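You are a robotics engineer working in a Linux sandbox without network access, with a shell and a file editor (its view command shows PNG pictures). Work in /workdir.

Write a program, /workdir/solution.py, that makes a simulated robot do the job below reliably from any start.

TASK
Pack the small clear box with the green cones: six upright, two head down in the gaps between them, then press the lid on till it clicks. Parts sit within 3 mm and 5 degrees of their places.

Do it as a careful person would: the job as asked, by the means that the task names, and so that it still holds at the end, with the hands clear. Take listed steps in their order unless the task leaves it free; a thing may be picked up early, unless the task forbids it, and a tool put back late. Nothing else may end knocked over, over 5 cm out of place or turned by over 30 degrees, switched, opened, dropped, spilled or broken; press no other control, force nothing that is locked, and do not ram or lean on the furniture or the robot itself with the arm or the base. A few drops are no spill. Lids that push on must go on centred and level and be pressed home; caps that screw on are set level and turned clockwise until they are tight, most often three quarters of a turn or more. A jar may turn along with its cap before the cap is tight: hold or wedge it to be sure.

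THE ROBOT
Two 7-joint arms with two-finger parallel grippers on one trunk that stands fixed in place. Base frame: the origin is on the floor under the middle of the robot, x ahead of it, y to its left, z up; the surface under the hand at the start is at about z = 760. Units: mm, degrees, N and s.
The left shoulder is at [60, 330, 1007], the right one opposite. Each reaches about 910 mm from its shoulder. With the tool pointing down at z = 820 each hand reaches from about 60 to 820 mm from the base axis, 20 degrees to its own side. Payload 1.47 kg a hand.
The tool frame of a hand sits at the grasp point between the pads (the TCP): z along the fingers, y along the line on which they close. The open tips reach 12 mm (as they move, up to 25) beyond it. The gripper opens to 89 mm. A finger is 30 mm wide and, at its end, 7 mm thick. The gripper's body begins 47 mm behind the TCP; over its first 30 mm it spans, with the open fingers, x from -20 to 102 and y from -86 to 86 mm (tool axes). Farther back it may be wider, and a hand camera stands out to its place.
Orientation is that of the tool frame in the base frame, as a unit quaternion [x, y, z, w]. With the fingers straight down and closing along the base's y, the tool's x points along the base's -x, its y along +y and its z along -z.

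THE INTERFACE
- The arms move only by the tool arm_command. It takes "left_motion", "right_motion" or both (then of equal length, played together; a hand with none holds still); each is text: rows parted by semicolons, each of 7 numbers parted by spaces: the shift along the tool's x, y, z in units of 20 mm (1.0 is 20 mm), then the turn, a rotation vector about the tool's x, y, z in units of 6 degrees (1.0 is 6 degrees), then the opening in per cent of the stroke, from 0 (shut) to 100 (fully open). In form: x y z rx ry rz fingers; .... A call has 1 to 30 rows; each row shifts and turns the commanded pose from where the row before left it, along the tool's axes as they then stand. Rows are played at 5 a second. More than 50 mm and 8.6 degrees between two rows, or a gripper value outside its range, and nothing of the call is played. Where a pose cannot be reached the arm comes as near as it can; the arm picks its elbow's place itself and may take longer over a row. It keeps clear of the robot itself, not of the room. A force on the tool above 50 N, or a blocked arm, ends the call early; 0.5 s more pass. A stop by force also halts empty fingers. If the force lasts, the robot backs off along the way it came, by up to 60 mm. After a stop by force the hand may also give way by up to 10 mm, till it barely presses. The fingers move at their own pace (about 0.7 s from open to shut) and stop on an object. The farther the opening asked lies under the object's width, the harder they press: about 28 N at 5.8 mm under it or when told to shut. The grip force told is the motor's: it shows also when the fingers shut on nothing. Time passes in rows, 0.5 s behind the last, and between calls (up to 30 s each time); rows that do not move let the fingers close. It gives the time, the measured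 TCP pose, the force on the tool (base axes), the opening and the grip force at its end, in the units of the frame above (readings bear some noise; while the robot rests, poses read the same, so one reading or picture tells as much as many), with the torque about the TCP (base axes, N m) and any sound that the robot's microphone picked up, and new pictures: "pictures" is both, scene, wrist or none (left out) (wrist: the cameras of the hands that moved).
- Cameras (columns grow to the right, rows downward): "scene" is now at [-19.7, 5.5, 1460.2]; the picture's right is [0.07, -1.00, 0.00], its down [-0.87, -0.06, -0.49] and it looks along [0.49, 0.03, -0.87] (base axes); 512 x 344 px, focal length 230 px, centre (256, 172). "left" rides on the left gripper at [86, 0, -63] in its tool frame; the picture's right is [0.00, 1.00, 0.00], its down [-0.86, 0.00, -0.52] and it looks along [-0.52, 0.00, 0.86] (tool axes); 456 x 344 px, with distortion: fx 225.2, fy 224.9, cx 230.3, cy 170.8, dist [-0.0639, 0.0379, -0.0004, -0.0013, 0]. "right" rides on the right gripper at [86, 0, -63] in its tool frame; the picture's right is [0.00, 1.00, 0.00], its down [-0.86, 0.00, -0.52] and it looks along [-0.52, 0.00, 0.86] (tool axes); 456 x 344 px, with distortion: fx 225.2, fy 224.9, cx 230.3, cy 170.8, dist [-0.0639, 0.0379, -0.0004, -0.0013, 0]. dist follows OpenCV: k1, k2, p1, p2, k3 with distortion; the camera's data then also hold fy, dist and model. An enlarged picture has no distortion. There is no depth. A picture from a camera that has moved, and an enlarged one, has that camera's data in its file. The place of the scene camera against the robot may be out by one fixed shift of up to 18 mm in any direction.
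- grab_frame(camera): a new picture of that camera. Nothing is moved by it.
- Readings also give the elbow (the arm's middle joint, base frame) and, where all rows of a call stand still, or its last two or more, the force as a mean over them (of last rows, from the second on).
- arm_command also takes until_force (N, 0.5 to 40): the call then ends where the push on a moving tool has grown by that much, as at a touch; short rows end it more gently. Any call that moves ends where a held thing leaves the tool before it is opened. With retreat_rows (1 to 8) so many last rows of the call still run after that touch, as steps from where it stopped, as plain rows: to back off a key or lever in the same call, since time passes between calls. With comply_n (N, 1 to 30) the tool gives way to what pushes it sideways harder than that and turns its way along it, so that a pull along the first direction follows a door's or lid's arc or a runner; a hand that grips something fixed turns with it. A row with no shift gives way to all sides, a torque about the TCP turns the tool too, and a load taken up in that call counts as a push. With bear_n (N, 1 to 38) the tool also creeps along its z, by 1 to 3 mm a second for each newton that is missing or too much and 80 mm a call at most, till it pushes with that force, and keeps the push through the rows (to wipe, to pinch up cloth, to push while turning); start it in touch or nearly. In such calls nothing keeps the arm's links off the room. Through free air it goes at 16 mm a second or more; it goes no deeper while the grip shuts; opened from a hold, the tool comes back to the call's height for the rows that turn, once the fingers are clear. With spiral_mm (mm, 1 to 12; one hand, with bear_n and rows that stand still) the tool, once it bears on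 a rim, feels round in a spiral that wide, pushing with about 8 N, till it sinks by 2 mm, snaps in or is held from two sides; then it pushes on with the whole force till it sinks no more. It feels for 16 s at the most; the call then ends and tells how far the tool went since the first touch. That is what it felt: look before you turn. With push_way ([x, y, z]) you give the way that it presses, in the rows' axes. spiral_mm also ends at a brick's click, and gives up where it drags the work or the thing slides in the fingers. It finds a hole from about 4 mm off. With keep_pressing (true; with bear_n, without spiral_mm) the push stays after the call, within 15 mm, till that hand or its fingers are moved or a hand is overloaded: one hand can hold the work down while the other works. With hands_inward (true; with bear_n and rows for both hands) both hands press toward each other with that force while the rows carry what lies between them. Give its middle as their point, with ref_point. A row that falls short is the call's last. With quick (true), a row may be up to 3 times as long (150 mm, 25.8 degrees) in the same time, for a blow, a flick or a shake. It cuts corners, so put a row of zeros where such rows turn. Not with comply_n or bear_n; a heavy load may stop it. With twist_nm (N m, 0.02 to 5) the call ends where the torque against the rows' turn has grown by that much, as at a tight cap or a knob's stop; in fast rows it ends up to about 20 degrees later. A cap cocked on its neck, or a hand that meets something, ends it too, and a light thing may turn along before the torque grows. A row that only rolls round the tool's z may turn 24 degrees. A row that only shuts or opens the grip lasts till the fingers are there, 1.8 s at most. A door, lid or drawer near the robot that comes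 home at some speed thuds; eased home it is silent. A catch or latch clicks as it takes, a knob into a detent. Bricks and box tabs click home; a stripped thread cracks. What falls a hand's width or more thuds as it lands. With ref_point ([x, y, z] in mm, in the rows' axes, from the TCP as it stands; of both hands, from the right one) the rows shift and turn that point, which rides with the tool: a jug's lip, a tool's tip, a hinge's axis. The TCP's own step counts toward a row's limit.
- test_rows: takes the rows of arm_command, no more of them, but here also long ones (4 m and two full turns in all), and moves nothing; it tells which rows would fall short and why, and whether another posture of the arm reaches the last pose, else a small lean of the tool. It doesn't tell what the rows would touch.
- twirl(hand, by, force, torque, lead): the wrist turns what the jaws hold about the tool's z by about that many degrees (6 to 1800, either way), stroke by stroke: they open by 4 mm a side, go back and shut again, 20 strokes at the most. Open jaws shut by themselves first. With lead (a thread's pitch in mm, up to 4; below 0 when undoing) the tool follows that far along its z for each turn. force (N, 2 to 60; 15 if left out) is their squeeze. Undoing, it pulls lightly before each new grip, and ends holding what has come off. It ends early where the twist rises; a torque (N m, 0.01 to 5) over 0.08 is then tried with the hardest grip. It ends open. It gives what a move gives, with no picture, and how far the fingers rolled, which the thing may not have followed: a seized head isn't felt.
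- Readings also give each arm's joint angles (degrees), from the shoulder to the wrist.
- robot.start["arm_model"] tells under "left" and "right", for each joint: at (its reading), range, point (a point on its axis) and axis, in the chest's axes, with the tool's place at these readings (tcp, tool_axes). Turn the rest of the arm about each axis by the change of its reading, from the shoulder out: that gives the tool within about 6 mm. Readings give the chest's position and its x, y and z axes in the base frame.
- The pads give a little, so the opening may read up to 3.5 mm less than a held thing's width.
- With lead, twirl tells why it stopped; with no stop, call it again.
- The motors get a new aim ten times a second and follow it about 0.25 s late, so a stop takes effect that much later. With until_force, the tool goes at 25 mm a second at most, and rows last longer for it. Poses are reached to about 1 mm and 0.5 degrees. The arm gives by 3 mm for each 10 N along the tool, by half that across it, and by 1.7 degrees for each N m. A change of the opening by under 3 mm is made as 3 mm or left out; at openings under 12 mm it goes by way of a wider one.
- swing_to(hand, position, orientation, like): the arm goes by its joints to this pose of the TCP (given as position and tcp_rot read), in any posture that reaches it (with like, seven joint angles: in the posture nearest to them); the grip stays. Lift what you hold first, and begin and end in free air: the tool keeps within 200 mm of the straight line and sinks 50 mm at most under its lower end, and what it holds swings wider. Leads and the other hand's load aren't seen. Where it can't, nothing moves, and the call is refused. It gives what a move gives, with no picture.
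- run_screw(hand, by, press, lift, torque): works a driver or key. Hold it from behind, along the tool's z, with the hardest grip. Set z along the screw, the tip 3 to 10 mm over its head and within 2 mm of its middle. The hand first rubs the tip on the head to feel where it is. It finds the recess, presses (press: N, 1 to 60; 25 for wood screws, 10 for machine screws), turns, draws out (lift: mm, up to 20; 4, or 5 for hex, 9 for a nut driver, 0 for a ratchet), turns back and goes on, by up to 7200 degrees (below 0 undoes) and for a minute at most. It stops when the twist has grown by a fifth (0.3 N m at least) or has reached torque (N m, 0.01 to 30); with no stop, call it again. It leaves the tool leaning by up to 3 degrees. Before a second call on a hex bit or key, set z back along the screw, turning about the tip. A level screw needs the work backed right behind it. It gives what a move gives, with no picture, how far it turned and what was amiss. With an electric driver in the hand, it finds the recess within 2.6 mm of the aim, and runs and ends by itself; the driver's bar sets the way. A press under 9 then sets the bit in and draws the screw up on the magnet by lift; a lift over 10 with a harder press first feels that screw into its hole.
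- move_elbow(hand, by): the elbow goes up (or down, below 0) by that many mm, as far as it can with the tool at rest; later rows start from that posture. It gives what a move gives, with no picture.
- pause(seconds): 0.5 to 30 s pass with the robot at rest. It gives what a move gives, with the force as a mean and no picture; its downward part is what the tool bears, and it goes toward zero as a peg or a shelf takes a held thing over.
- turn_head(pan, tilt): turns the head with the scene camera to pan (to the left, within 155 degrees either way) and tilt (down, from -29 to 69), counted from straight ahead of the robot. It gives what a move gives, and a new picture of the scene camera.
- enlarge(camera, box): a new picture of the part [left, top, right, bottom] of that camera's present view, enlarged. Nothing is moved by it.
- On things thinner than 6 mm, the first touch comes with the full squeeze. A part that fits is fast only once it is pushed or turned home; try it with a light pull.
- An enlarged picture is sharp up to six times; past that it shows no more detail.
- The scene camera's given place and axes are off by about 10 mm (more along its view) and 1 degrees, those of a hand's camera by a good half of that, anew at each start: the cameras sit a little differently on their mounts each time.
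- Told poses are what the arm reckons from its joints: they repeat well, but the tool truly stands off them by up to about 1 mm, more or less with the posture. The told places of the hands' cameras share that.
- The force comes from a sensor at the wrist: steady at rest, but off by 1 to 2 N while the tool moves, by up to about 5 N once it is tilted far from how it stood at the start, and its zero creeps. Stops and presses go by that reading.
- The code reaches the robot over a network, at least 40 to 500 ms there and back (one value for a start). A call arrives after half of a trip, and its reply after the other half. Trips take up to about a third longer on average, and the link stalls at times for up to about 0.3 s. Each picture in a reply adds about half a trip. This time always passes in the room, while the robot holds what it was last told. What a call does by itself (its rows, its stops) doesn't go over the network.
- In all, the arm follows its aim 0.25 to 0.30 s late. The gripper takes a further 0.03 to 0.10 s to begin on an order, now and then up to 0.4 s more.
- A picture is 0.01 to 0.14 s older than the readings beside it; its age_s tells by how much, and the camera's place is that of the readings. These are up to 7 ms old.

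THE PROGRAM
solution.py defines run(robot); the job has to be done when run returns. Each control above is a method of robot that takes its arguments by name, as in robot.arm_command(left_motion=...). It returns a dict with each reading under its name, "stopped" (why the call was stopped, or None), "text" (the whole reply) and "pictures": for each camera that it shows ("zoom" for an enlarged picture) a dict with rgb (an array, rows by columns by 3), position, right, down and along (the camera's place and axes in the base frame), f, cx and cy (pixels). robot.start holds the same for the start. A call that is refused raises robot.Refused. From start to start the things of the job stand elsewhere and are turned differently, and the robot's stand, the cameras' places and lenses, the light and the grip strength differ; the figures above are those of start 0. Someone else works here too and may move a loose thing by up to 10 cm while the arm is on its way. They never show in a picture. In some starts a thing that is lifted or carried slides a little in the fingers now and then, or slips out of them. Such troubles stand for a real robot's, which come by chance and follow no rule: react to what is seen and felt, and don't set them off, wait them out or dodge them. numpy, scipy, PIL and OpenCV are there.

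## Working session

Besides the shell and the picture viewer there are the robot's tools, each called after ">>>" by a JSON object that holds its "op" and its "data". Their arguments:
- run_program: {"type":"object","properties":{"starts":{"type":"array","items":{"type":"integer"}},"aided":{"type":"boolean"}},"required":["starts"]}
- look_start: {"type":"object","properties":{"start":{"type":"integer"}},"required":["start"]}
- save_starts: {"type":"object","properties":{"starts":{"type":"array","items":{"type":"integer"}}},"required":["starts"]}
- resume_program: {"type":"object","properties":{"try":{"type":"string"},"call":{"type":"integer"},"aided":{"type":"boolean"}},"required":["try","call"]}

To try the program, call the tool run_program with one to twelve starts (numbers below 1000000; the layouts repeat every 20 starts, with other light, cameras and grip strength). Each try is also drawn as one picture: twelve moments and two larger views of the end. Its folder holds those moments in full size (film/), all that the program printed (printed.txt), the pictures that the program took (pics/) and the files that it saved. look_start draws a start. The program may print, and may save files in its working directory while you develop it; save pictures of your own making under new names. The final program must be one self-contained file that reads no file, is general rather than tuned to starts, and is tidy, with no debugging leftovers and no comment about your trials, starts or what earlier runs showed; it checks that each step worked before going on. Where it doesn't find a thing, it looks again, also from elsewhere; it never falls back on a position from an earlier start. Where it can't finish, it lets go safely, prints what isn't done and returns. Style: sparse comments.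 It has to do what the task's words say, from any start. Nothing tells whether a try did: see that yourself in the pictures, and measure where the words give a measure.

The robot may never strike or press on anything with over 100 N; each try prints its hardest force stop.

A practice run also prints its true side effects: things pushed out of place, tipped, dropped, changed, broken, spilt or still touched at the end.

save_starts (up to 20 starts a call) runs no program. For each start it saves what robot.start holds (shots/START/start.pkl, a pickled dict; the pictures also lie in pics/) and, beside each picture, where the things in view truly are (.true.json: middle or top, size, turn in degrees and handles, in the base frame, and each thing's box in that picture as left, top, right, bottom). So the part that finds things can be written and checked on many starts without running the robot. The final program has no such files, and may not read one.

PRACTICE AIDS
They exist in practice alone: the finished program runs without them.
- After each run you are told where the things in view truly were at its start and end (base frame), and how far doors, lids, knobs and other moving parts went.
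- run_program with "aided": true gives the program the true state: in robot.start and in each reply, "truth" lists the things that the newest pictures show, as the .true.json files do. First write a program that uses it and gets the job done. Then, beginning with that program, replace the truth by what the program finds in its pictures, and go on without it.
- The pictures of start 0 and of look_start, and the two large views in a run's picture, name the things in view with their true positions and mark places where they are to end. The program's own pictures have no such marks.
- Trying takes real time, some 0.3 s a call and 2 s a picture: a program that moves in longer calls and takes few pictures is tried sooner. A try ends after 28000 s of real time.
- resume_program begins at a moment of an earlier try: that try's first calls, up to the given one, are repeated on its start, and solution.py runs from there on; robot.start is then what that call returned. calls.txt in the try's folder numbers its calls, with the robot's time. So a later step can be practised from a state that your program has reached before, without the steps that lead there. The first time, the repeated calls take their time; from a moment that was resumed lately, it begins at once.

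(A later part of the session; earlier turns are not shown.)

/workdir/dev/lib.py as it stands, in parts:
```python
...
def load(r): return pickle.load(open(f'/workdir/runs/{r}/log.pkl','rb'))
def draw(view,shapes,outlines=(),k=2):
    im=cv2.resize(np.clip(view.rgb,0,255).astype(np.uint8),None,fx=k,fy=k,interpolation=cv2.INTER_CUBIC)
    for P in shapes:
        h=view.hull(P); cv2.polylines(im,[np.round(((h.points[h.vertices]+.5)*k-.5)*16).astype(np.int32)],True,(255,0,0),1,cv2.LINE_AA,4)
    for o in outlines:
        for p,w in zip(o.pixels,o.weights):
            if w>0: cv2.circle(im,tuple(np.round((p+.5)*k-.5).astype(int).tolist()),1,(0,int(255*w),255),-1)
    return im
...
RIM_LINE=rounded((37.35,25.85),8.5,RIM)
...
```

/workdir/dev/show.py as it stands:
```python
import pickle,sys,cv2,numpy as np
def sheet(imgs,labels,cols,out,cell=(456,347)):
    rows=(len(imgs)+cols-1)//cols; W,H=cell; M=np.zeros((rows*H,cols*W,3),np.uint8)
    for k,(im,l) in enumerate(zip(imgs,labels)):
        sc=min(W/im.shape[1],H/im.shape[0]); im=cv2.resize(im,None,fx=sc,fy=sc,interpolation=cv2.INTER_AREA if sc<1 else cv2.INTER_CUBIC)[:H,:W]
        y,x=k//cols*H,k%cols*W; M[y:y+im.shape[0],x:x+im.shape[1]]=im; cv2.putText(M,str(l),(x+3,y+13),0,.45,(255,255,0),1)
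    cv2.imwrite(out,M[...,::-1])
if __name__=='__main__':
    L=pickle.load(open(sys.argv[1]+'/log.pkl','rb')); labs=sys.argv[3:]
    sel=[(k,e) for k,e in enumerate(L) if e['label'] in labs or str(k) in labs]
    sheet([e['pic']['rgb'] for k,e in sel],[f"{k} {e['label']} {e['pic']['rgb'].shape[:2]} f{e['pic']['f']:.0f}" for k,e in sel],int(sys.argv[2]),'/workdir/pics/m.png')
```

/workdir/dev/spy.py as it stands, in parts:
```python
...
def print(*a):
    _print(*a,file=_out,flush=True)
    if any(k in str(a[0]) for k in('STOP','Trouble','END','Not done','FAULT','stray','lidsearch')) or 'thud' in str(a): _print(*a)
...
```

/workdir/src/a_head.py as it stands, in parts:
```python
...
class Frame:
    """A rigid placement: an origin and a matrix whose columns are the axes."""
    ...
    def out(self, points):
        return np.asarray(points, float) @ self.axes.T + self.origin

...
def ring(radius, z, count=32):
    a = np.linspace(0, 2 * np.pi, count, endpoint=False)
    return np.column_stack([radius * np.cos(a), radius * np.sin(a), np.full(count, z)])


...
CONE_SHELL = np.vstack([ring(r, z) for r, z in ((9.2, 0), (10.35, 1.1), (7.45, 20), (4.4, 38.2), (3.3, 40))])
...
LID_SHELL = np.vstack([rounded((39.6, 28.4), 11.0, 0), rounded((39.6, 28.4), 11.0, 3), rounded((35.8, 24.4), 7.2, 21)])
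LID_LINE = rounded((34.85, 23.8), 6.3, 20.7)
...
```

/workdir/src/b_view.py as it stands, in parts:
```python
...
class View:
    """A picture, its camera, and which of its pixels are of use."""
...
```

```bash
cd /workdir && cat dev/lib.py && cat dev/t45.py && cat dev/t41.py
```

```text
import pickle,sys,time,glob,os
sys.path.insert(0,'/workdir/dev')
from show import sheet
for _f in sorted(glob.glob('/workdir/src/[a-d]_*.py')): exec(compile(open(_f).read(),_f,'exec'))
np.set_printoptions(precision=2,suppress=True,linewidth=200)
def load(r): return pickle.load(open(f'/workdir/runs/{r}/log.pkl','rb'))
def draw(view,shapes,outlines=(),k=2):
    im=cv2.resize(np.clip(view.rgb,0,255).astype(np.uint8),None,fx=k,fy=k,interpolation=cv2.INTER_CUBIC)
    for P in shapes:
        h=view.hull(P); cv2.polylines(im,[np.round(((h.points[h.vertices]+.5)*k-.5)*16).astype(np.int32)],True,(255,0,0),1,cv2.LINE_AA,4)
    for o in outlines:
        for p,w in zip(o.pixels,o.weights):
            if w>0: cv2.circle(im,tuple(np.round((p+.5)*k-.5).astype(int).tolist()),1,(0,int(255*w),255),-1)
    return im
def true_box(L):
    b=[t for e in L for t in e['truth'] or [] if 'box' in t['name']][0]; return Frame.level([*b['centre'][:2],760],b['yaw'])
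RIM_LINE=rounded((37.35,25.85),8.5,RIM)
def mount_of(run,side):
    n=int(run.split('start')[1]); s=pickle.load(open(f'/workdir/shots/{n%20}/start.pkl','rb'))
    hand=Frame(s[side+'_position'],Rotation.from_quat(s[side+'_tcp_rot']).as_matrix())
    return hand.inverse()*told_camera(s['pictures'][side])
def calib(L,off=(0,0,0)):
    box=true_box(L).moved(off); outs=[]
    for e in L:
        if e['label']=='calib':
            b,a,o=find_rim(View(e['pic']),box,30,range(-8,9,4),(-8,0,8)); outs.append(o)
    b,err,ag=calibrate(outs,box,[20,20,.7,5])
    return b,err
def finger_shapes(width,pad=0):
    tip=finger_reach(width); out=[]
    for s in(1,-1):
        out.append(grid([-15-pad,15+pad],s*(width/2+np.array([-pad,7+pad])),[tip+pad,tip-60]))
        out.append(np.vstack([grid([-15-pad,15+pad],s*(width/2+np.array([3,11+pad])),[tip-14.5+pad]),grid([-19-pad,19+pad],s*(width/2+np.array([3,22+pad])),[tip-50])]))
    return out
import sys; sys.path.insert(0,'/workdir/dev')
from lib import *
ims=[];labs=[]
for run in sys.argv[1:]:
    L=load(run); ks=[k for k,e in enumerate(L) if e['label']=='inspect']
    for k in (ks[5],ks[-1]):
        e=L[k]; v=View(e['pic'],e['err']); n=L[k+1]
        ims.append(draw(v,[Frame(*n['box']).out(RIM_LINE)]+[Frame(*c).out(CONE_SHELL) for c in n['packed'].values()],k=3)); labs.append('%s %d'%(run,k))
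sheet(ims,labs,3,'/workdir/pics/m.png',(640,500))
import sys; sys.path.insert(0,'/workdir/dev')
from lib import *
run=sys.argv[1]; L=load(run); tb=true_box(L); print('true',tb.origin,tb.yaw)
sel=[k for k,e in enumerate(L) if e['label'] in sys.argv[2:] or str(k) in sys.argv[2:]]
ims=[];labs=[]
for k in sel[:12]:
    e=L[k]; v=View(e['pic'],e['err']); box=Frame(*e['box'])
    sh=[Frame(*c).out(CONE_SHELL) for c in L[min(k+1,len(L)-1)]['loose']]+[box.out(RIM_LINE),box.out(grid([-130,130],[L[-1]['gap'],L[-1]['gap']+.5],[0]))]
    ims.append(draw(v,sh)); labs.append('%d %s'%(k,e['label']))
sheet(ims,labs,3,'/workdir/pics/m.png',(520,400))
print([(k,e['label']) for k,e in enumerate(L)][:40])
```

```bash
cd /workdir && cat > dev/t50.py <<'E'
import sys; sys.path.insert(0,'/workdir/dev')
from lib import *
run=sys.argv[1]; L=load(run)
ims=[];labs=[]
for k in map(int,sys.argv[2:]):
    e=L[k]; v=View(e['pic'],e['err']); n=L[min(k+1,len(L)-1)]
    sh=[Frame(*n['box']).out(RIM_LINE)]
    for c in list(n['packed'].values())+n['loose']:
        c=Frame(*c); sh+= [c.out(CONE_SHELL), c.out(ring(3.9,39.3))]
    if n['lid']: sh+=[Frame(*n['lid']).out(LID_SHELL),Frame(*n['lid']).out(LID_LINE)]
    ims.append(draw(v,sh,k=3)); labs.append('%d %s'%(k,e['label']))
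    print(k,e['label'],e['pose'],e['pic']['rgb'].shape)
sheet(ims,labs,min(3,len(ims)),'/workdir/pics/m.png',(640,500))
E
python dev/t50.py 016_start5 35 39 50 56 57 58 59 60 94
```

```text
35 inspect [591.5  104.2  878.2   77.12 -15.11  -0.15] (347, 456, 3)
39 inspect [591.2  103.3  878.2   76.97 -15.04  -0.08] (347, 456, 3)
50 inspect [592.3  102.3  877.7   77.24 -14.8    0.06] (347, 456, 3)
56 survey None (344, 512, 3)
57 inspect [633.1   47.5  892.7   17.14  -4.78  -0.21] (347, 456, 3)
58 find_strays [633.    47.6  884.2   17.14  -4.78  -0.21] (347, 456, 3)
59 find_strays [520.8   12.9  893.7   17.46  29.98  -0.27] (347, 456, 3)
60 find_strays [572.8   21.   858.9   77.21  29.77  -0.21] (347, 456, 3)
94 find_strays [571.5   29.8  902.2   17.5   30.05   0.07] (347, 456, 3)
```

View /workdir/pics/m.png

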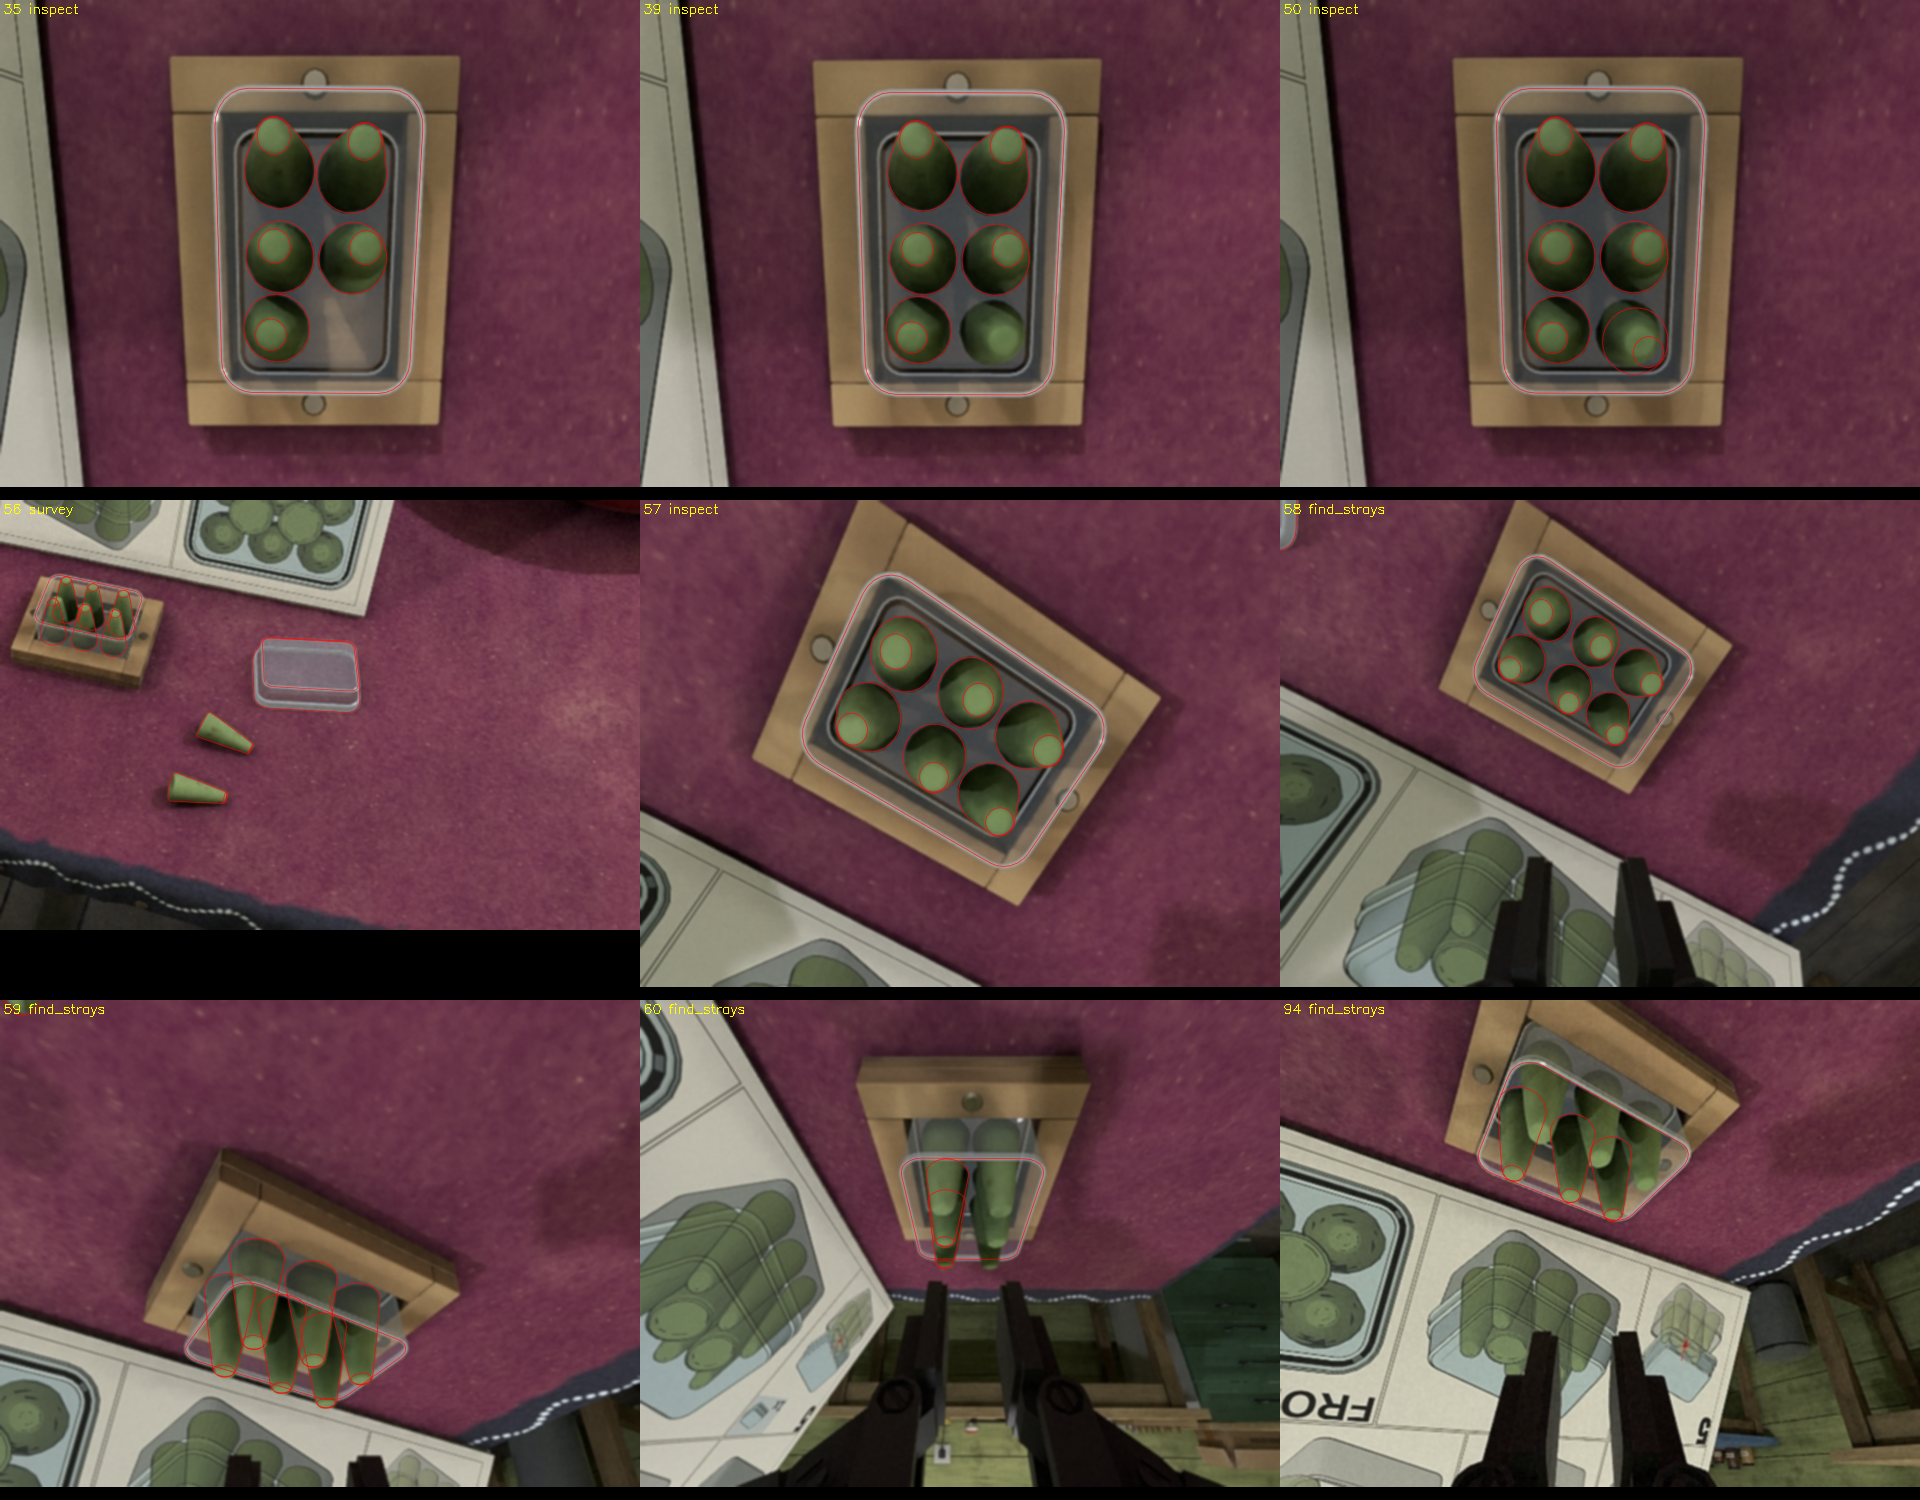

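```bash
cd /workdir && head -90 runs/016_start9/report.txt | grep -v " load " | cut -c1-200
```

```text
[41 73s p17] move [   7.6 -103.5   20.1] tilt 0 -> [22.3 11.2  9.5] 180.0 left [11.9  0. ] [11.9  0. ] w 10.4/23.4 cost 0.0
[54 96s p20] put True [ 0.   0.2  0.   0.1 -0.2 -0.1] fall 0.0 pose left [11.9 -0.4]
[59 102s p21] inspect -0.8,-1.2 - - - - - - - loose 7 drift [0. 0.]
[60 102s p21] move [-47.1 -97.8  19.8] tilt 0 -> [ 0.  11.2  9.5] 180.0 left [11.9  0. ] [11.9  0. ] w 10.4/23.4 cost 0.0
[73 126s p24] put True [ 0.3 -0.6  3.1  0.   0.   0.3] fall 0.0 pose left [11.9 -1.4]
[79 135s p25] put True [ 0.7  0.1  2.7  0.  -0.2 -0. ] fall 0.0 pose left [11.9 -1.7]
[85 144s p26] put True [ 0.4 -0.4  2.9  0.   0.1 -0. ] fall 0.0 pose left [11.9 -1.7]
[90 150s p27] inspect -0.9,-1.1 0.4,-2.0 - - - - - - loose 6 drift [-0.3  0.1]
[91 150s p27] move [ 0.4  9.5 29.5] tilt 0 -> [ 0.  11.2  9.5] 180.0 left [86.8  0. ] [101.8   0. ] w 10.5/23.5 cost 0.2
[103 173s p29] put True [-0.2 -0.1  0.4 -0.2  0.3  0. ] fall 0.0 pose left [101.6  -1.1]
[108 179s p30] inspect -0.6,-1.1 0.8,-0.9 - - - - - - loose 6 drift [-0.3  0.1]
[109 179s p30] move [-92.3 -92.2  19.9] tilt 0 -> [-22.3  11.2   9.5] 180.0 left [101.8   0. ] [101.8   0. ] w 10.4/23.4 cost 0.2
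[122 202s p33] put True [-0.2 -0.7  0.3 -0.1 -0.   0.1] fall 0.0 pose left [101.8  -1.9]
[127 208s p34] inspect -0.6,-1.1 0.7,-1.0 1.2,-0.2 - - - - - loose 5 drift [-0.5  0.3]
[128 208s p34] move [-145.9    1.8   19.8] tilt 0 -> [ 22.3 -11.2   9.5] 180.0 left [101.8 -10. ] [101.8 -10. ] w 10.4/23.4 cost 0.8
Trouble: a cone was not seen where it was expected
[152 244s p45] stray [22.1  9.9 30.8] tilt 1 az 171 truth-est [ 0.7 -0.1 -0.1] tilt 0 yaw -126.0
[152 244s p45] stray None
[152 244s p45] inspect - 0.8,-1.0 1.0,-0.2 - - - - - loose 6 drift [-0.7  0.2]
[153 244s p45] move [22.3 10.3 30.8] tilt 0 -> [22.3 11.2  9.5] 180.0 left [101.8   0. ] [101.8   0. ] w 10.4/23.4 cost 0.2
[165 266s p47] put True [ 0.8 -0.3  0.1 -0.1 -0.   0.1] fall 0.0 pose left [101.7  -1.9]
[170 273s p48] inspect 0.2,0.3 0.5,-0.9 1.2,-0.2 - - - - - loose 5 drift [-0.7  0.2]
[171 273s p48] move [-145.2  -57.1   20.2] tilt 0 -> [ 22.3 -11.2   9.5] 180.0 left [101.8   0. ] [101.8   0. ] w 10.4/23.4 cost 0.2
[184 296s p51] put True [-0.2 -0.1  2.8 -0.1  0.1 -0. ] fall 0.0 pose left [101.7  -0.7]
[190 305s p52] put False [-0.1  0.3  0.1 -0.   0.1 -0.1] fall 2.4 pose left [101.8  -0.8]
[195 311s p53] inspect 0.3,1.1 0.5,-0.9 1.1,-0.2 -1.8,0.9 - - - - loose 4 drift [-1. -0.]
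[196 311s p53] move [ 21.2 -10.6  29.5] tilt 0 -> [ 22.3 -11.2   9.5] 180.0 left [191.8   0. ] [191.8   0. ] w 10.4/23.4 cost 0.1
[208 334s p55] put False [ 0.1  0.2 -0.5  0.  -0.3  0.1] fall 0.0 pose left [191.8  -1.9]
[213 340s p56] inspect 0.4,1.3 0.3,-0.9 0.9,-0.2 -0.3,1.1 - - - - loose 4 drift [-1. -0.]
[214 340s p56] move [ -76.1 -155.3   20.2] tilt 0 -> [  0.  -11.2   9.5] 180.0 left [191.8   0. ] [191.8   0. ] w 10.4/23.4 cost 0.3
   [223 356s] STOP stopped in row 7 (left hand): the held thing left the tool; the comman
Trouble: the held thing left the fingers
[244 388s p68] stray None
[244 388s p68] inspect - 0.5,-0.9 1.0,-0.2 - - - - - loose 4 drift [-1.2  0.1]
[291 485s p82] move [-55.6 -74.9  20. ] tilt 0 -> [22.3 11.2  9.5] 180.0 left [102.2   0. ] [102.2   0. ] w 10.4/23.4 cost 0.0
[294 492s p83] move [-183.8  -46.8   20. ] tilt 0 -> [22.3 11.2  9.5] 180.0 left [102.2   0. ] [102.2   0. ] w 10.5/23.5 cost 0.3
[306 512s p86] put True [ 0.5 -0.  39.2  0.1 -0.1 -0.1] fall 0.0 pose left [102.3  -0.9]
[311 518s p87] put True [ 1.1 -0.5 38.8  0.1  0.2  0. ] fall 0.0 pose left [102.3  -1.6]
[316 524s p88] put True [ 0.1 -0.3 38.7  0.1  0.2  0.2] fall 0.0 pose left [102.3  -2.7]
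Trouble: the cone met something on its way down
   [318 528s] STOP stopped in row 9 (left hand): the held thing left the tool; the comman
Trouble: the held thing left the fingers
[339 559s p98] stray None
[339 559s p98] inspect - 0.5,-1.0 1.0,-0.2 - - - - - loose 4 drift [-1.2  0.1]
[368 616s p106] move [-55.3 -76.3  20.1] tilt 0 -> [22.3 11.2  9.5] 180.0 left [101.7   0. ] [101.7   0. ] w 10.4/23.4 cost 0.0
[374 630s p107] move [125.5 -67.9   7.1] tilt 99 -> [  10. -110.    0.] 180.0 right [-89.8 -60. ] [-78.3  39.1] w 12.7/26.1 cost 7.6
[387 657s p110] put True [ 0.6 -0.3 -0.4  0.1  0.1  0. ] fall 0.0 pose right [-78.2  39.3]
[393 664s p111] move [   9.3 -109.8   20. ] tilt 0 -> [22.3 11.2  9.5] 180.0 right [-78.3   0. ] [-78.3   0. ] w 10.4/23.4 cost 0.0
[405 683s p114] put True [-0.   0.8 40.  -0.1 -0.1 -0. ] fall 0.0 pose right [-78.4  -2.4]
[410 689s p115] put True [ 0.9  0.8 39.4 -0.2 -0.1  0.2] fall 0.1 pose right [-78.5  -3.9]
[415 695s p116] put True [ 0.   0.5 39.5  0.4 -0.1  0.3] fall 0.0 pose right [-77.9  -5.5]
Trouble: the cone met something on its way down
[421 706s p117] put False [-0.2 -0.1 -0.5  0.2 -0.1  0.1] fall 0.0 pose right [-78.   -6.3]
[443 740s p127] stray [-18.4  12.7  42.1] tilt 5 az -52 truth-est [ -2.1   2.4 -11.1] tilt 0 yaw -158.0
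[443 740s p127] stray [ 22.7 -10.3  29.9] tilt 1 az 12 truth-est [-0.1  0.5  1. ] tilt 0 yaw -139.0
[443 740s p127] stray None
[443 740s p127] inspect 0.4,-0.4 0.5,-1.0 - - - - - - loose 6 drift [0. 0.]
[444 740s p127] move [-20.   12.   42.2] tilt 0 -> [  60. -140.    0.] 180.0 right [-77.9   0. ] [-77.9   0. ] w 10.4/23.4 cost 0.0
Trouble: the fingers closed on nothing
[471 789s p137] stray [-18.7  12.2  42.3] tilt 4 az -57 truth-est [ -1.5   2.4 -11.3] tilt 0 yaw -158.0
[471 789s p137] stray [ 22.5 -10.4  30. ] tilt 0 az 48 truth-est [-0.   0.5  1. ] tilt 0 yaw -139.0
```

```bash
cd /workdir && sed -n 1,40p runs/016_start9/report.txt | cut -c1-200; grep -n "arm_command" runs/016_start9/calls.txt | sed -n 20,40p | cut -c1-260; python dev/t50.py 016_start9 23 24 25 26 27 30
```

```text
[41 73s p17] move [   7.6 -103.5   20.1] tilt 0 -> [22.3 11.2  9.5] 180.0 left [11.9  0. ] [11.9  0. ] w 10.4/23.4 cost 0.0
[49 87s p19] load w10.8/23N moved [-0.1 -0.4  0.1] lean -0.1 ag 0.92 truth-est [ 0.2 -0.1 -1.2] tilt 1 est 1
[51 90s p20] load w10.8/24N moved [-0.2 -0.   0.1] lean 0.4 ag 0.70 truth-est [ 1.   0.1 -1.2] tilt 1 est 1
[54 96s p20] put True [ 0.   0.2  0.   0.1 -0.2 -0.1] fall 0.0 pose left [11.9 -0.4]
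[59 102s p21] inspect -0.8,-1.2 - - - - - - - loose 7 drift [0. 0.]
[60 102s p21] move [-47.1 -97.8  19.8] tilt 0 -> [ 0.  11.2  9.5] 180.0 left [11.9  0. ] [11.9  0. ] w 10.4/23.4 cost 0.0
[68 116s p23] load w10.8/23N moved [ 0.1 -0.3  0.1] lean 1.0 ag 0.95 truth-est [-0.2  0.6 -1.1] tilt 1 est 1
[70 119s p24] load w10.8/23N moved [ 0.1  0.  -0.2] lean 0.3 ag 0.74 truth-est [ 0.3  0.7 -1.3] tilt 1 est 1
[73 126s p24] put True [ 0.3 -0.6  3.1  0.   0.   0.3] fall 0.0 pose left [11.9 -1.4]
[76 129s p25] load w10.8/23N moved [ 0.1 -0.  -0.1] lean 0.2 ag 0.74 truth-est [-0.   0.4 -1. ] tilt 1 est 0
[79 135s p25] put True [ 0.7  0.1  2.7  0.  -0.2 -0. ] fall 0.0 pose left [11.9 -1.7]
[82 138s p26] load w10.8/22N moved [ 0.1  0.  -0.1] lean 0.2 ag 0.74 truth-est [ 0.4 -0.2 -0.7] tilt 2 est 0
[85 144s p26] put True [ 0.4 -0.4  2.9  0.   0.1 -0. ] fall 0.0 pose left [11.9 -1.7]
[90 150s p27] inspect -0.9,-1.1 0.4,-2.0 - - - - - - loose 6 drift [-0.3  0.1]
[91 150s p27] move [ 0.4  9.5 29.5] tilt 0 -> [ 0.  11.2  9.5] 180.0 left [86.8  0. ] [101.8   0. ] w 10.5/23.5 cost 0.2
[98 164s p28] load w10.8/23N moved [-0.4 -0.2  0.2] lean 1.1 ag 0.93 truth-est [ 0.5  0.3 -1.8] tilt 1 est 1
[100 167s p29] load w10.8/24N moved [-0.1 -0.   0.1] lean 0.1 ag 0.97 truth-est [ 0.6 -0.1 -1.4] tilt 1 est 1
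[103 173s p29] put True [-0.2 -0.1  0.4 -0.2  0.3  0. ] fall 0.0 pose left [101.6  -1.1]
[108 179s p30] inspect -0.6,-1.1 0.8,-0.9 - - - - - - loose 6 drift [-0.3  0.1]
[109 179s p30] move [-92.3 -92.2  19.9] tilt 0 -> [-22.3  11.2   9.5] 180.0 left [101.8   0. ] [101.8   0. ] w 10.4/23.4 cost 0.2
[117 193s p32] load w10.8/23N moved [ 0.3 -0.4  0.1] lean 0.8 ag 0.91 truth-est [ 0.1 -0.4 -1.5] tilt 1 est 1
[119 196s p33] load w10.8/23N moved [0.4 0.2 0.5] lean 1.0 ag 0.91 truth-est [-0.5  0.2 -1.1] tilt 1 est 1
[122 202s p33] put True [-0.2 -0.7  0.3 -0.1 -0.   0.1] fall 0.0 pose left [101.8  -1.9]
[127 208s p34] inspect -0.6,-1.1 0.7,-1.0 1.2,-0.2 - - - - - loose 5 drift [-0.5  0.3]
[128 208s p34] move [-145.9    1.8   19.8] tilt 0 -> [ 22.3 -11.2   9.5] 180.0 left [101.8 -10. ] [101.8 -10. ] w 10.4/23.4 cost 0.8
Trouble: a cone was not seen where it was expected
[152 244s p45] stray [22.1  9.9 30.8] tilt 1 az 171 truth-est [ 0.7 -0.1 -0.1] tilt 0 yaw -126.0
[152 244s p45] stray None
[152 244s p45] inspect - 0.8,-1.0 1.0,-0.2 - - - - - loose 6 drift [-0.7  0.2]
[153 244s p45] move [22.3 10.3 30.8] tilt 0 -> [22.3 11.2  9.5] 180.0 left [101.8   0. ] [101.8   0. ] w 10.4/23.4 cost 0.2
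[160 258s p46] load w10.5/22N moved [-0.1 -0.5  0.2] lean 0.4 ag 0.64 truth-est [ 0.2  0.2 -0.4] tilt 1 est 1
[162 260s p47] load w10.1/23N moved [ 0.2 -0.   0.5] lean 1.1 ag 0.94 truth-est [-0.2  0.8 -0.1] tilt 1 est 2
[165 266s p47] put True [ 0.8 -0.3  0.1 -0.1 -0.   0.1] fall 0.0 pose left [101.7  -1.9]
[170 273s p48] inspect 0.2,0.3 0.5,-0.9 1.2,-0.2 - - - - - loose 5 drift [-0.7  0.2]
[171 273s p48] move [-145.2  -57.1   20.2] tilt 0 -> [ 22.3 -11.2   9.5] 180.0 left [101.8   0. ] [101.8   0. ] w 10.4/23.4 cost 0.2
[179 286s p50] load w10.8/23N moved [0.2 0.2 0.2] lean 0.3 ag 0.82 truth-est [-0.3  0.5 -0.4] tilt 1 est 0
[181 290s p51] load w10.8/24N moved [-0.  -0.1  0.1] lean 0.5 ag 0.97 truth-est [-0.1  0.6 -0.9] tilt 1 est 1
[184 296s p51] put True [-0.2 -0.1  2.8 -0.1  0.1 -0. ] fall 0.0 pose left [101.7  -0.7]
[187 299s p52] load w10.8/23N moved [-0. -0.  0.] lean 0.1 ag 0.95 truth-est [-0.   0.7 -0.8] tilt 1 est 1
[190 305s p52] put False [-0.1  0.3  0.1 -0.   0.1 -0.1] fall 2.4 pose left [101.8  -0.8]
53:53 93.8 s arm_command
54:54 96.3 s arm_command
55:55 97.8 s arm_command
56:56 99.4 s arm_command
58:58 102.1 s arm_command
61:61 107.6 s arm_command
63:63 109.4 s arm_command
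64:64 111.0 s arm_command
65:65 113.1 s arm_command
66:66 114.5 s arm_command
67:67 116.0 s arm_command
69:69 119.3 s arm_command
71:71 120.8 s arm_command
72:72 123.3 s arm_command
73:73 125.6 s arm_command
74:74 126.8 s arm_command
75:75 128.6 s arm_command
77:77 130.2 s arm_command
78:78 132.8 s arm_command
79:79 134.8 s arm_command
80:80 136.0 s arm_command
23 lift [313.   104.7  844.7   11.93  -0.11   0.01] (347, 456, 3)
24 put_cone [430.9   81.8  871.4   11.93  -0.81  -0.03] (347, 456, 3)
25 put_cone [431.    81.   870.6   11.95  -1.36   0.26] (347, 456, 3)
26 put_cone [430.6   80.9  870.8   11.93  -1.73  -0.05] (347, 456, 3)
27 inspect [492.1   94.8  877.6   11.83 -14.89   0.16] (347, 456, 3)
30 inspect [402.7  151.5  878.4  101.53 -15.04  -0.12] (347, 456, 3)
```

View /workdir/pics/m.png

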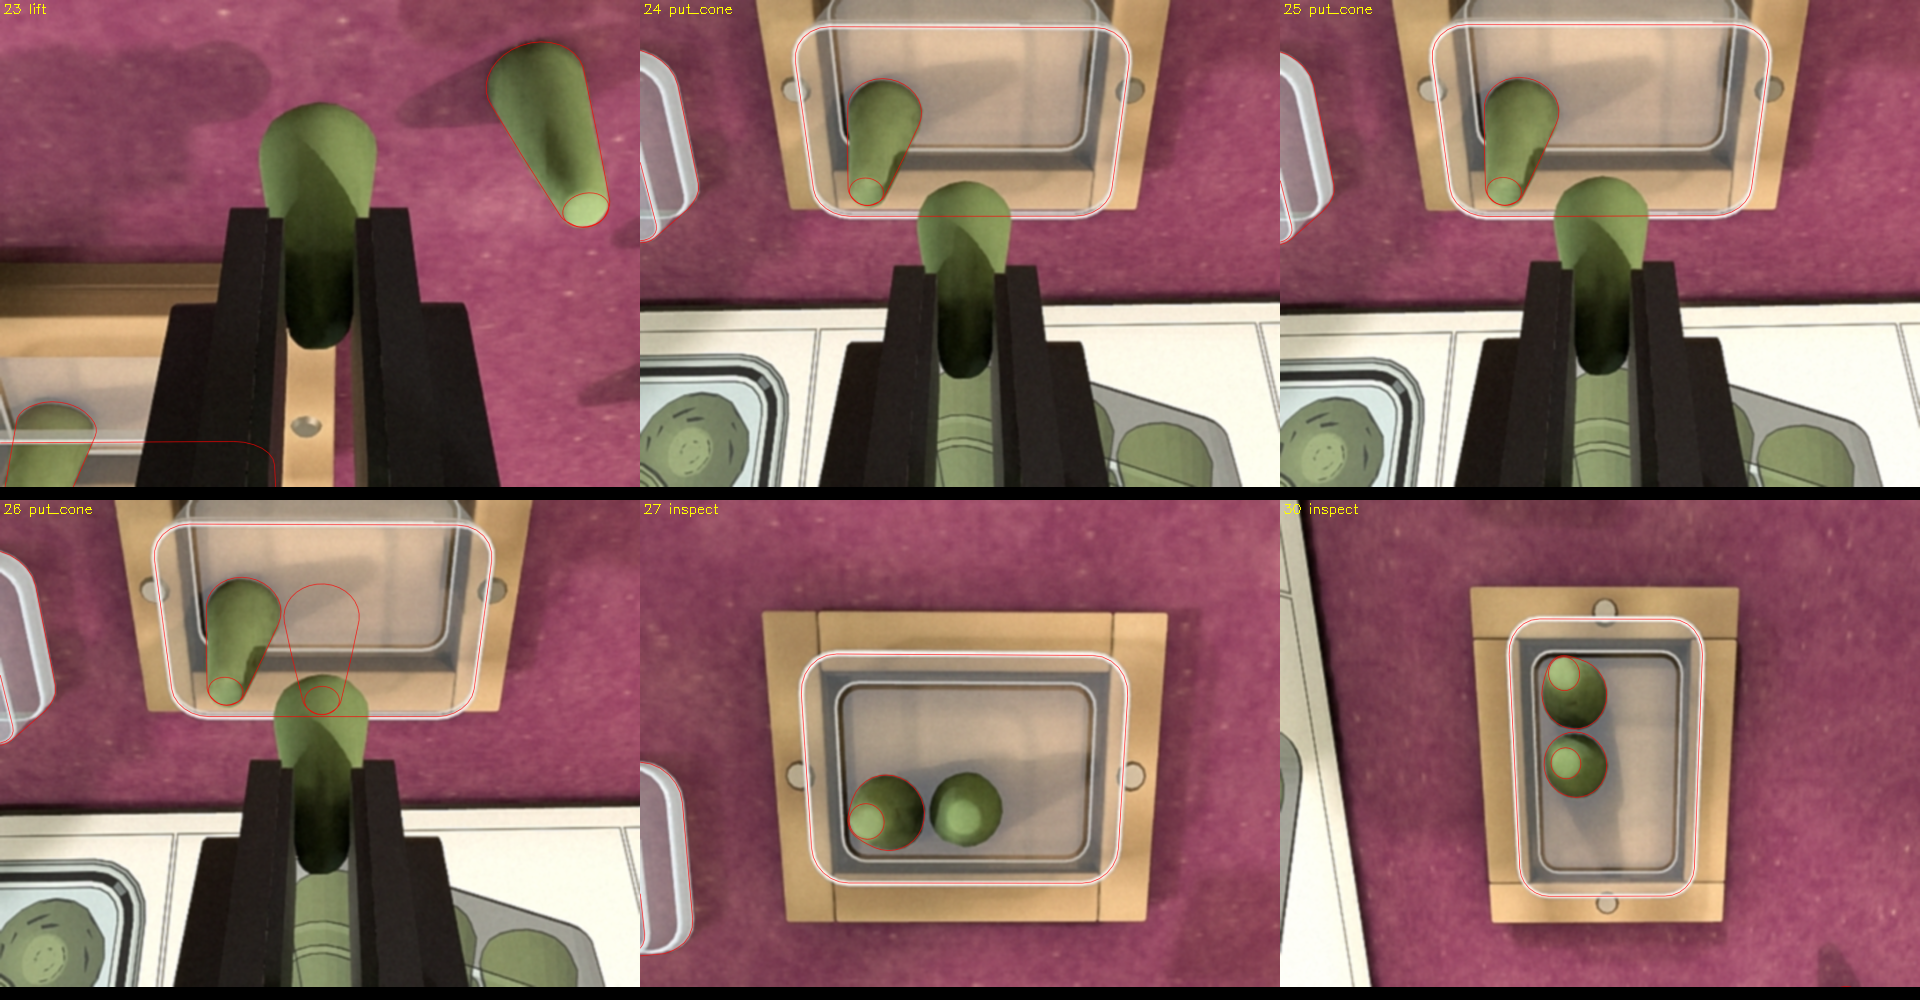

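```bash
cd /workdir && grep -h "put" runs/01[345]*/report.txt runs/016*/report.txt 2>/dev/null | head -3; ls runs | tail -25; cat > dev/probe1.py <<'E'
import numpy as np, cv2
def run(robot):
    s=robot.start
    np.set_printoptions(precision=2,suppress=True)
    def show(r,t): print(t,np.array(r['left_position']),np.array(r['left_contact_force']),np.array(r['left_ft_torque']),r['left_gripper_width'],r.get('stopped'))
    show(s,'start')
    def zoom(cam,box,name):
        p=robot.enlarge(camera=cam,box=box)['pictures']['zoom']['rgb']; cv2.imwrite(name,np.asarray(p)[...,::-1])
    g=0
    for k in range(9):
        r=robot.arm_command(left_motion=f'0 0 0.08 0 0 0 {g}; 0 0 0 0 0 0 {g}; 0 0 0 0 0 0 {g}'); show(r,k)
        if r['left_contact_force'][2]>7: break
    zoom('left',[160,130,300,240],'z_left.png')
    r=robot.grab_frame(camera='scene'); print([ (t['name'],t['centre'],t['tilt']) for t in r['truth']])
    b=[t for t in r['truth'] if 'box' in t['name']][0]['box']; print(b)
    zoom('scene',[int(b[0])-25,int(b[1])-25,int(b[2])+25,int(b[3])+20],'z_scene.png')
E
cp dev/probe1.py solution.py; python -c "
import json;print(json.load(open('shots/9/'+[f for f in __import__('os').listdir('shots/9') if 'scene' in f and 'true' in f][0]))[:1])" 2>&1 | cut -c1-600; ls shots/9
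```

```text
[48 71s] put True [ 0.2 -0.5  0.4  0.2  0.3 -0.1] pose left [11.5 -0.5]
[67 95s] put True [ 0.3  0.   1.2 -0.1  0.2  0.4] pose left [11.3 -0.1]
[86 118s] put False [ 0.1 -0.4  0.4 -0.1 -0.1 -0.1] pose left [11.4 -0.6]
011_start12
011_start14
011_start3
012_start14
013_start0
014_start1
014_start11
014_start2
014_start4
014_start6
014_start8
015_start10
015_start11
015_start12
015_start13
015_start14
015_start15
015_start16
015_start4
015_start5
015_start6
015_start7
015_start9
016_start5
016_start9
Traceback (most recent call last):
  File "<string>", line 2, in <module>
    import json;print(json.load(open('shots/9/'+[f for f in __import__('os').listdir('shots/9') if 'scene' in f and 'true' in f][0]))[:1])
                                                ~~~~~~~~~~~~~~~~~~~~~~~~~~~~~~~~~~~~~~~~~~~~~~~~~~~~~~~~~~~~~~~~~~~~~~~~~~~~~~~~^^^
IndexError: list index out of range
pics
start.pkl
```

```bash
cd /workdir && python -c "
import pickle;L=pickle.load(open('runs/016_start9/log.pkl','rb'));print(L[24]['truth'][:3])" | cut -c1-900; grep -h " put True" runs/01[345]*/report.txt runs/016*/report.txt | python -c "
import sys,re,numpy as np
z=[float(re.findall(r'put True \[([^\]]*)\]',l)[0].split()[2]) for l in sys.stdin]
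print(np.histogram(z,bins=np.arange(-2,6,.5)))"; grep " put True" runs/01[345]*/report.txt | awk '{l=$0; sub(/.*put True \[ */,"",l); split(l,a," "); if (a[3]>1.9) print}' | cut -c1-170
```

```text
[{'name': 'green incense cone', 'centre': [251.0, 121.0, 780.0], 'size': [21.0, 21.0, 40.0], 'yaw': 91.0, 'tilt': 0, 'foot_top_z': [760.0, 800.0]}, {'name': 'green incense cone', 'centre': [430.0, 82.0, 837.0], 'size': [21.0, 21.0, 40.0], 'yaw': 137.0, 'tilt': 1, 'foot_top_z': [817.0, 857.0]}, {'name': 'green incense cone', 'centre': [309.0, 150.0, 780.0], 'size': [21.0, 21.0, 40.0], 'yaw': -155.0, 'tilt': 0, 'foot_top_z': [760.0, 800.0]}]
(array([ 0,  1,  1,  4, 23, 16,  3,  1,  4,  8,  7,  0,  0,  0,  0]), array([-2. , -1.5, -1. , -0.5,  0. ,  0.5,  1. ,  1.5,  2. ,  2.5,  3. ,
        3.5,  4. ,  4.5,  5. ,  5.5]))
runs/015_start10/report.txt:[124 169s] put True [-0.1  0.2  2.6  0.1  0.2 -0. ] pose left [11.4  0.1]
runs/015_start10/report.txt:[130 177s] put True [-0.1 -0.4  2.5  0.1  0.2 -0. ] pose left [11.4  0.1]
runs/015_start11/report.txt:[48 77s] put True [-0.3 -0.5  3.2 -0.  -0.3 -0.1] pose left [32.2 -0.9]
runs/015_start11/report.txt:[54 86s] put True [ 0.2 -0.1  2.7 -0.   0.  -0.1] pose left [32.2  0.1]
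runs/015_start11/report.txt:[60 95s] put True [ 0.9 -0.   2.3 -0.  -0.1 -0.1] pose left [32.2  0.1]
runs/015_start11/report.txt:[136 195s] put True [ 0.4  0.1  3.2 -0.  -0.1 -0.3] pose left [32.2 -1.3]
runs/015_start11/report.txt:[142 203s] put True [ 0.2 -0.1  3.4 -0.   0.1  0.1] pose left [32.2 -1.2]
runs/015_start11/report.txt:[148 211s] put True [ 0.3  0.2  3.2 -0.   0.1  0.1] pose left [32.2 -1.2]
runs/015_start11/report.txt:[175 248s] put True [ 0.1  0.2 43.   0.1  0.2 -0.2] pose left [32.3  0.4]
runs/015_start11/report.txt:[180 253s] put True [ 0.1  0.1 43.2  0.1 -0.2 -0.1] pose left [32.3 -0. ]
runs/015_start11/report.txt:[185 258s] put True [ 0.6 -0.6 43.4  0.1 -0.2 -0.1] pose left [32.3 -0. ]
runs/015_start12/report.txt:[125 222s] put True [0.4 0.4 2.  0.1 0.2 0. ] pose left [195.1  -1.2]
runs/015_start13/report.txt:[67 108s] put True [ 0.7 -0.5  2.4 -0.1  0.1  0. ] pose left [ 4.2 -0.2]
runs/015_start13/report.txt:[143 222s] put True [ 0.1 -0.5  2.5 -0.   0.3  0.2] pose left [ 4.4 -0.2]
runs/015_start14/report.txt:[143 244s] put True [ 0.4 -0.2  3.  -0.1 -0.1 -0.1] pose left [125.6  -0.2]
runs/015_start14/report.txt:[149 254s] put True [-0.3 -0.   2.8 -0.1 -0.1 -0.1] pose left [125.6  -0.2]
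runs/015_start15/report.txt:[86 132s] put True [ 0.4  0.4  2.3 -0.1  0.1  0.1] pose left [56.5 -0.9]
runs/015_start4/report.txt:[124 172s] put True [ 0.7 -0.3  3.  -0.  -0.1  0.1] pose left [ 9.9 -1.3]
```

```bash
cd /workdir && cat > dev/probe1.py <<'E'
import numpy as np, cv2
def run(robot):
    s=robot.start
    np.set_printoptions(precision=2,suppress=True)
    def show(r,t): print(t,np.array(r['left_position']),np.array(r['left_contact_force']),np.array(r['left_ft_torque']),r['left_gripper_width'],r.get('stopped'))
    show(s,'start')
    def zoom(cam,box,name):
        p=robot.enlarge(camera=cam,box=box)['pictures']['zoom']['rgb']; cv2.imwrite(name,np.asarray(p)[...,::-1])
    g=0
    r=robot.grab_frame(camera='scene'); p=r['pictures']['scene']
    d=np.array([419,79,790.])-p['position']; x=d@p['right']/(d@p['along'])*p['f']+p['cx']; y=d@p['down']/(d@p['along'])*p['f']+p['cy']
    print([ (t['name'],t['centre'],t['tilt'],t['foot_top_z']) for t in r['truth'] if abs(t['centre'][0]-420)<40])
    zoom('left',[160,130,300,240],'z_left0.png')
    for k in range(9):
        r=robot.arm_command(left_motion=f'0 0 0.08 0 0 0 {g}; 0 0 0 0 0 0 {g}; 0 0 0 0 0 0 {g}'); show(r,k)
        if r['left_contact_force'][2]>12: break
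    zoom('left',[160,130,300,240],'z_left.png')
    r=robot.grab_frame(camera='scene')
    print([ (t['name'],t['centre'],t['tilt'],t['foot_top_z']) for t in r['truth'] if abs(t['centre'][0]-420)<40])
    zoom('scene',[int(x)-35,int(y)-30,int(x)+35,int(y)+20],'z_scene.png')
E
cp dev/probe1.py solution.py
```

```text
(no output)
```

>>> {"op": "resume_program", "data": {"try": "016_start9", "call": 73, "aided": true}}

```text
start 9: the program ran to its end; ended at 134 s after 9 calls; force stops 0; side effects: trial cone is still touched; trial cone is still touched; picture: runs/017_start9/film.png
truly, at the start (base frame, mm): green incense cone middle [251.0, 121.0, 780.0], turned 91.0 degrees; green incense cone middle [313.0, 104.0, 780.0], turned 137.0 degrees; green incense cone middle [309.0, 150.0, 780.0], turned -155.0 degrees; green incense cone middle [333.0, 208.0, 780.0], turned -140.0 degrees; green incense cone middle [320.0, 49.0, 780.0], turned -126.0 degrees; green incense cone middle [390.0, 222.0, 780.0], turned -90.0 degrees; green incense cone middle [324.0, -59.0, 767.0], turned 110.0 degrees; green incense cone middle [378.0, -57.0, 767.0], turned 90.0 degrees; raised clear lid middle [468.0, -37.0, 770.0], turned -80.0 degrees; packing leaflet middle [602.0, 120.0, 893.0], turned -77.0 degrees; small clear box middle [419.0, 79.0, 783.0], turned -78.0 degrees; short incense cone middle [798.0, -274.0, 819.0], turned 99.0 degrees; short incense cone middle [815.0, -230.0, 824.0], turned 73.0 degrees; short incense cone middle [813.0, -244.0, 811.0], turned 122.0 degrees; short incense cone middle [817.0, -280.0, 817.0], turned -54.0 degrees; short incense cone middle [837.0, -219.0, 807.0], turned 70.0 degrees
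truly, at the end (base frame, mm): green incense cone middle [251.0, 121.0, 780.0], turned 91.0 degrees; green incense cone middle [431.0, 81.0, 792.0], turned 137.0 degrees; green incense cone middle [309.0, 150.0, 780.0], turned -155.0 degrees; green incense cone middle [333.0, 208.0, 780.0], turned -140.0 degrees; green incense cone middle [434.0, 59.0, 790.0], turned -126.0 degrees; green incense cone middle [390.0, 222.0, 780.0], turned -90.0 degrees; green incense cone middle [324.0, -59.0, 767.0], turned 110.0 degrees; green incense cone middle [378.0, -57.0, 767.0], turned 90.0 degrees; raised clear lid middle [468.0, -37.0, 770.0], turned -80.0 degrees; small clear box middle [419.0, 78.0, 783.0], turned -78.0 degrees; packing leaflet middle [602.0, 120.0, 893.0], turned -77.0 degrees
start [431.7  81.5 826.9] [-0.3  0.   0.6] [ 0.02 -0.05  0.01] 10.8 stopped in row 7 (left hand): the force on the tool changed by as much as was asked; the commanded pose now lies on the row's line, as far along as the tool got
[('green incense cone', [431.0, 81.0, 792.0], 1, [772.0, 813.0]), ('green incense cone', [434.0, 59.0, 790.0], 0, [770.0, 810.0]), ('green incense cone', [390.0, 222.0, 780.0], 0, [760.0, 800.0]), ('small clear box', [419.0, 79.0, 783.0], 0, [768.0, 798.0])]
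0 [431.8  81.5 826.7] [ 0.1 -0.1  2.5] [-0.01 -0.04  0.02] 10.8 None
1 [432.1  81.3 826.7] [-1.6  1.2  7.2] [-0.08 -0.03 -0.01] 10.8 None
2 [432.1  81.3 826.6] [-1.5  1.4 10. ] [-0.11 -0.05  0.  ] 10.8 None
3 [432.1  81.2 826.5] [-2.5  2.2 12.2] [-0.15 -0.04 -0.02] 10.8 None
[('green incense cone', [431.0, 81.0, 792.0], 1, [772.0, 812.0]), ('green incense cone', [434.0, 59.0, 790.0], 0, [770.0, 810.0]), ('green incense cone', [390.0, 222.0, 780.0], 0, [760.0, 800.0]), ('small clear box', [419.0, 78.0, 783.0], 0, [768.0, 798.0])]
```

```bash
cd /workdir && head -12 runs/015_start11/report.txt | cut -c1-200; sed -i 's/np.array(\[419,79,790.\])/np.array([t["centre"] for t in r["truth"] if "box" in t["name"]][0])/; s/if abs(t\[.centre.\]\[0\]-420)<40/if t["centre"][2]>781/' dev/probe1.py; cp dev/probe1.py solution.py
```

```text
[43 70s] load w10.5/26N moved [0.4 0.2 0.2] lean 0.1 ag 0.76 truth-est [ 1.   0.8 -0.3] tilt 1 est 0
[45 72s] load w10.5/26N moved [-0.1 -0.  -0.1] lean 0.3 ag 0.74 truth-est [ 0.5  0.3 -0.4] tilt 1 est 1
[48 77s] put True [-0.3 -0.5  3.2 -0.  -0.3 -0.1] pose left [32.2 -0.9]
[51 80s] load w9.6/26N moved [ 0.8 -0.   0.5] lean -0.6 ag 0.59 truth-est [ 0.1 -0.3  1.8] tilt 1 est 1
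[54 86s] put True [ 0.2 -0.1  2.7 -0.   0.  -0.1] pose left [32.2  0.1]
[57 89s] load w9.6/26N moved [ 0.3 -0.   0.4] lean -0.1 ag 0.65 truth-est [-0.5 -0.2  1.7] tilt 0 est 0
[60 95s] put True [ 0.9 -0.   2.3 -0.  -0.1 -0.1] pose left [32.2  0.1]
[65 100s] packed [-22.3  11.2] off nominal [0.3 0.3] ag 0.72 cover 0.90
[74 111s] load w10.8/26N moved [0.2 0.1 0.2] lean -0.1 ag 0.97 truth-est [ 0.7  0.9 -1.6] tilt 1 est 1
[76 114s] load w10.8/26N moved [-0.1  0.   0.1] lean 0.3 ag 0.72 truth-est [ 1.   0.6 -0.7] tilt 1 est 1
[79 119s] put False [ 0.7  0.1  0.4 -0.1 -0.2 -0.1] pose left [32.  -0.4]
[84 125s] packed [-22.3  11.2] off nominal [-0.8  0.2] ag 0.42 cover 0.89
```

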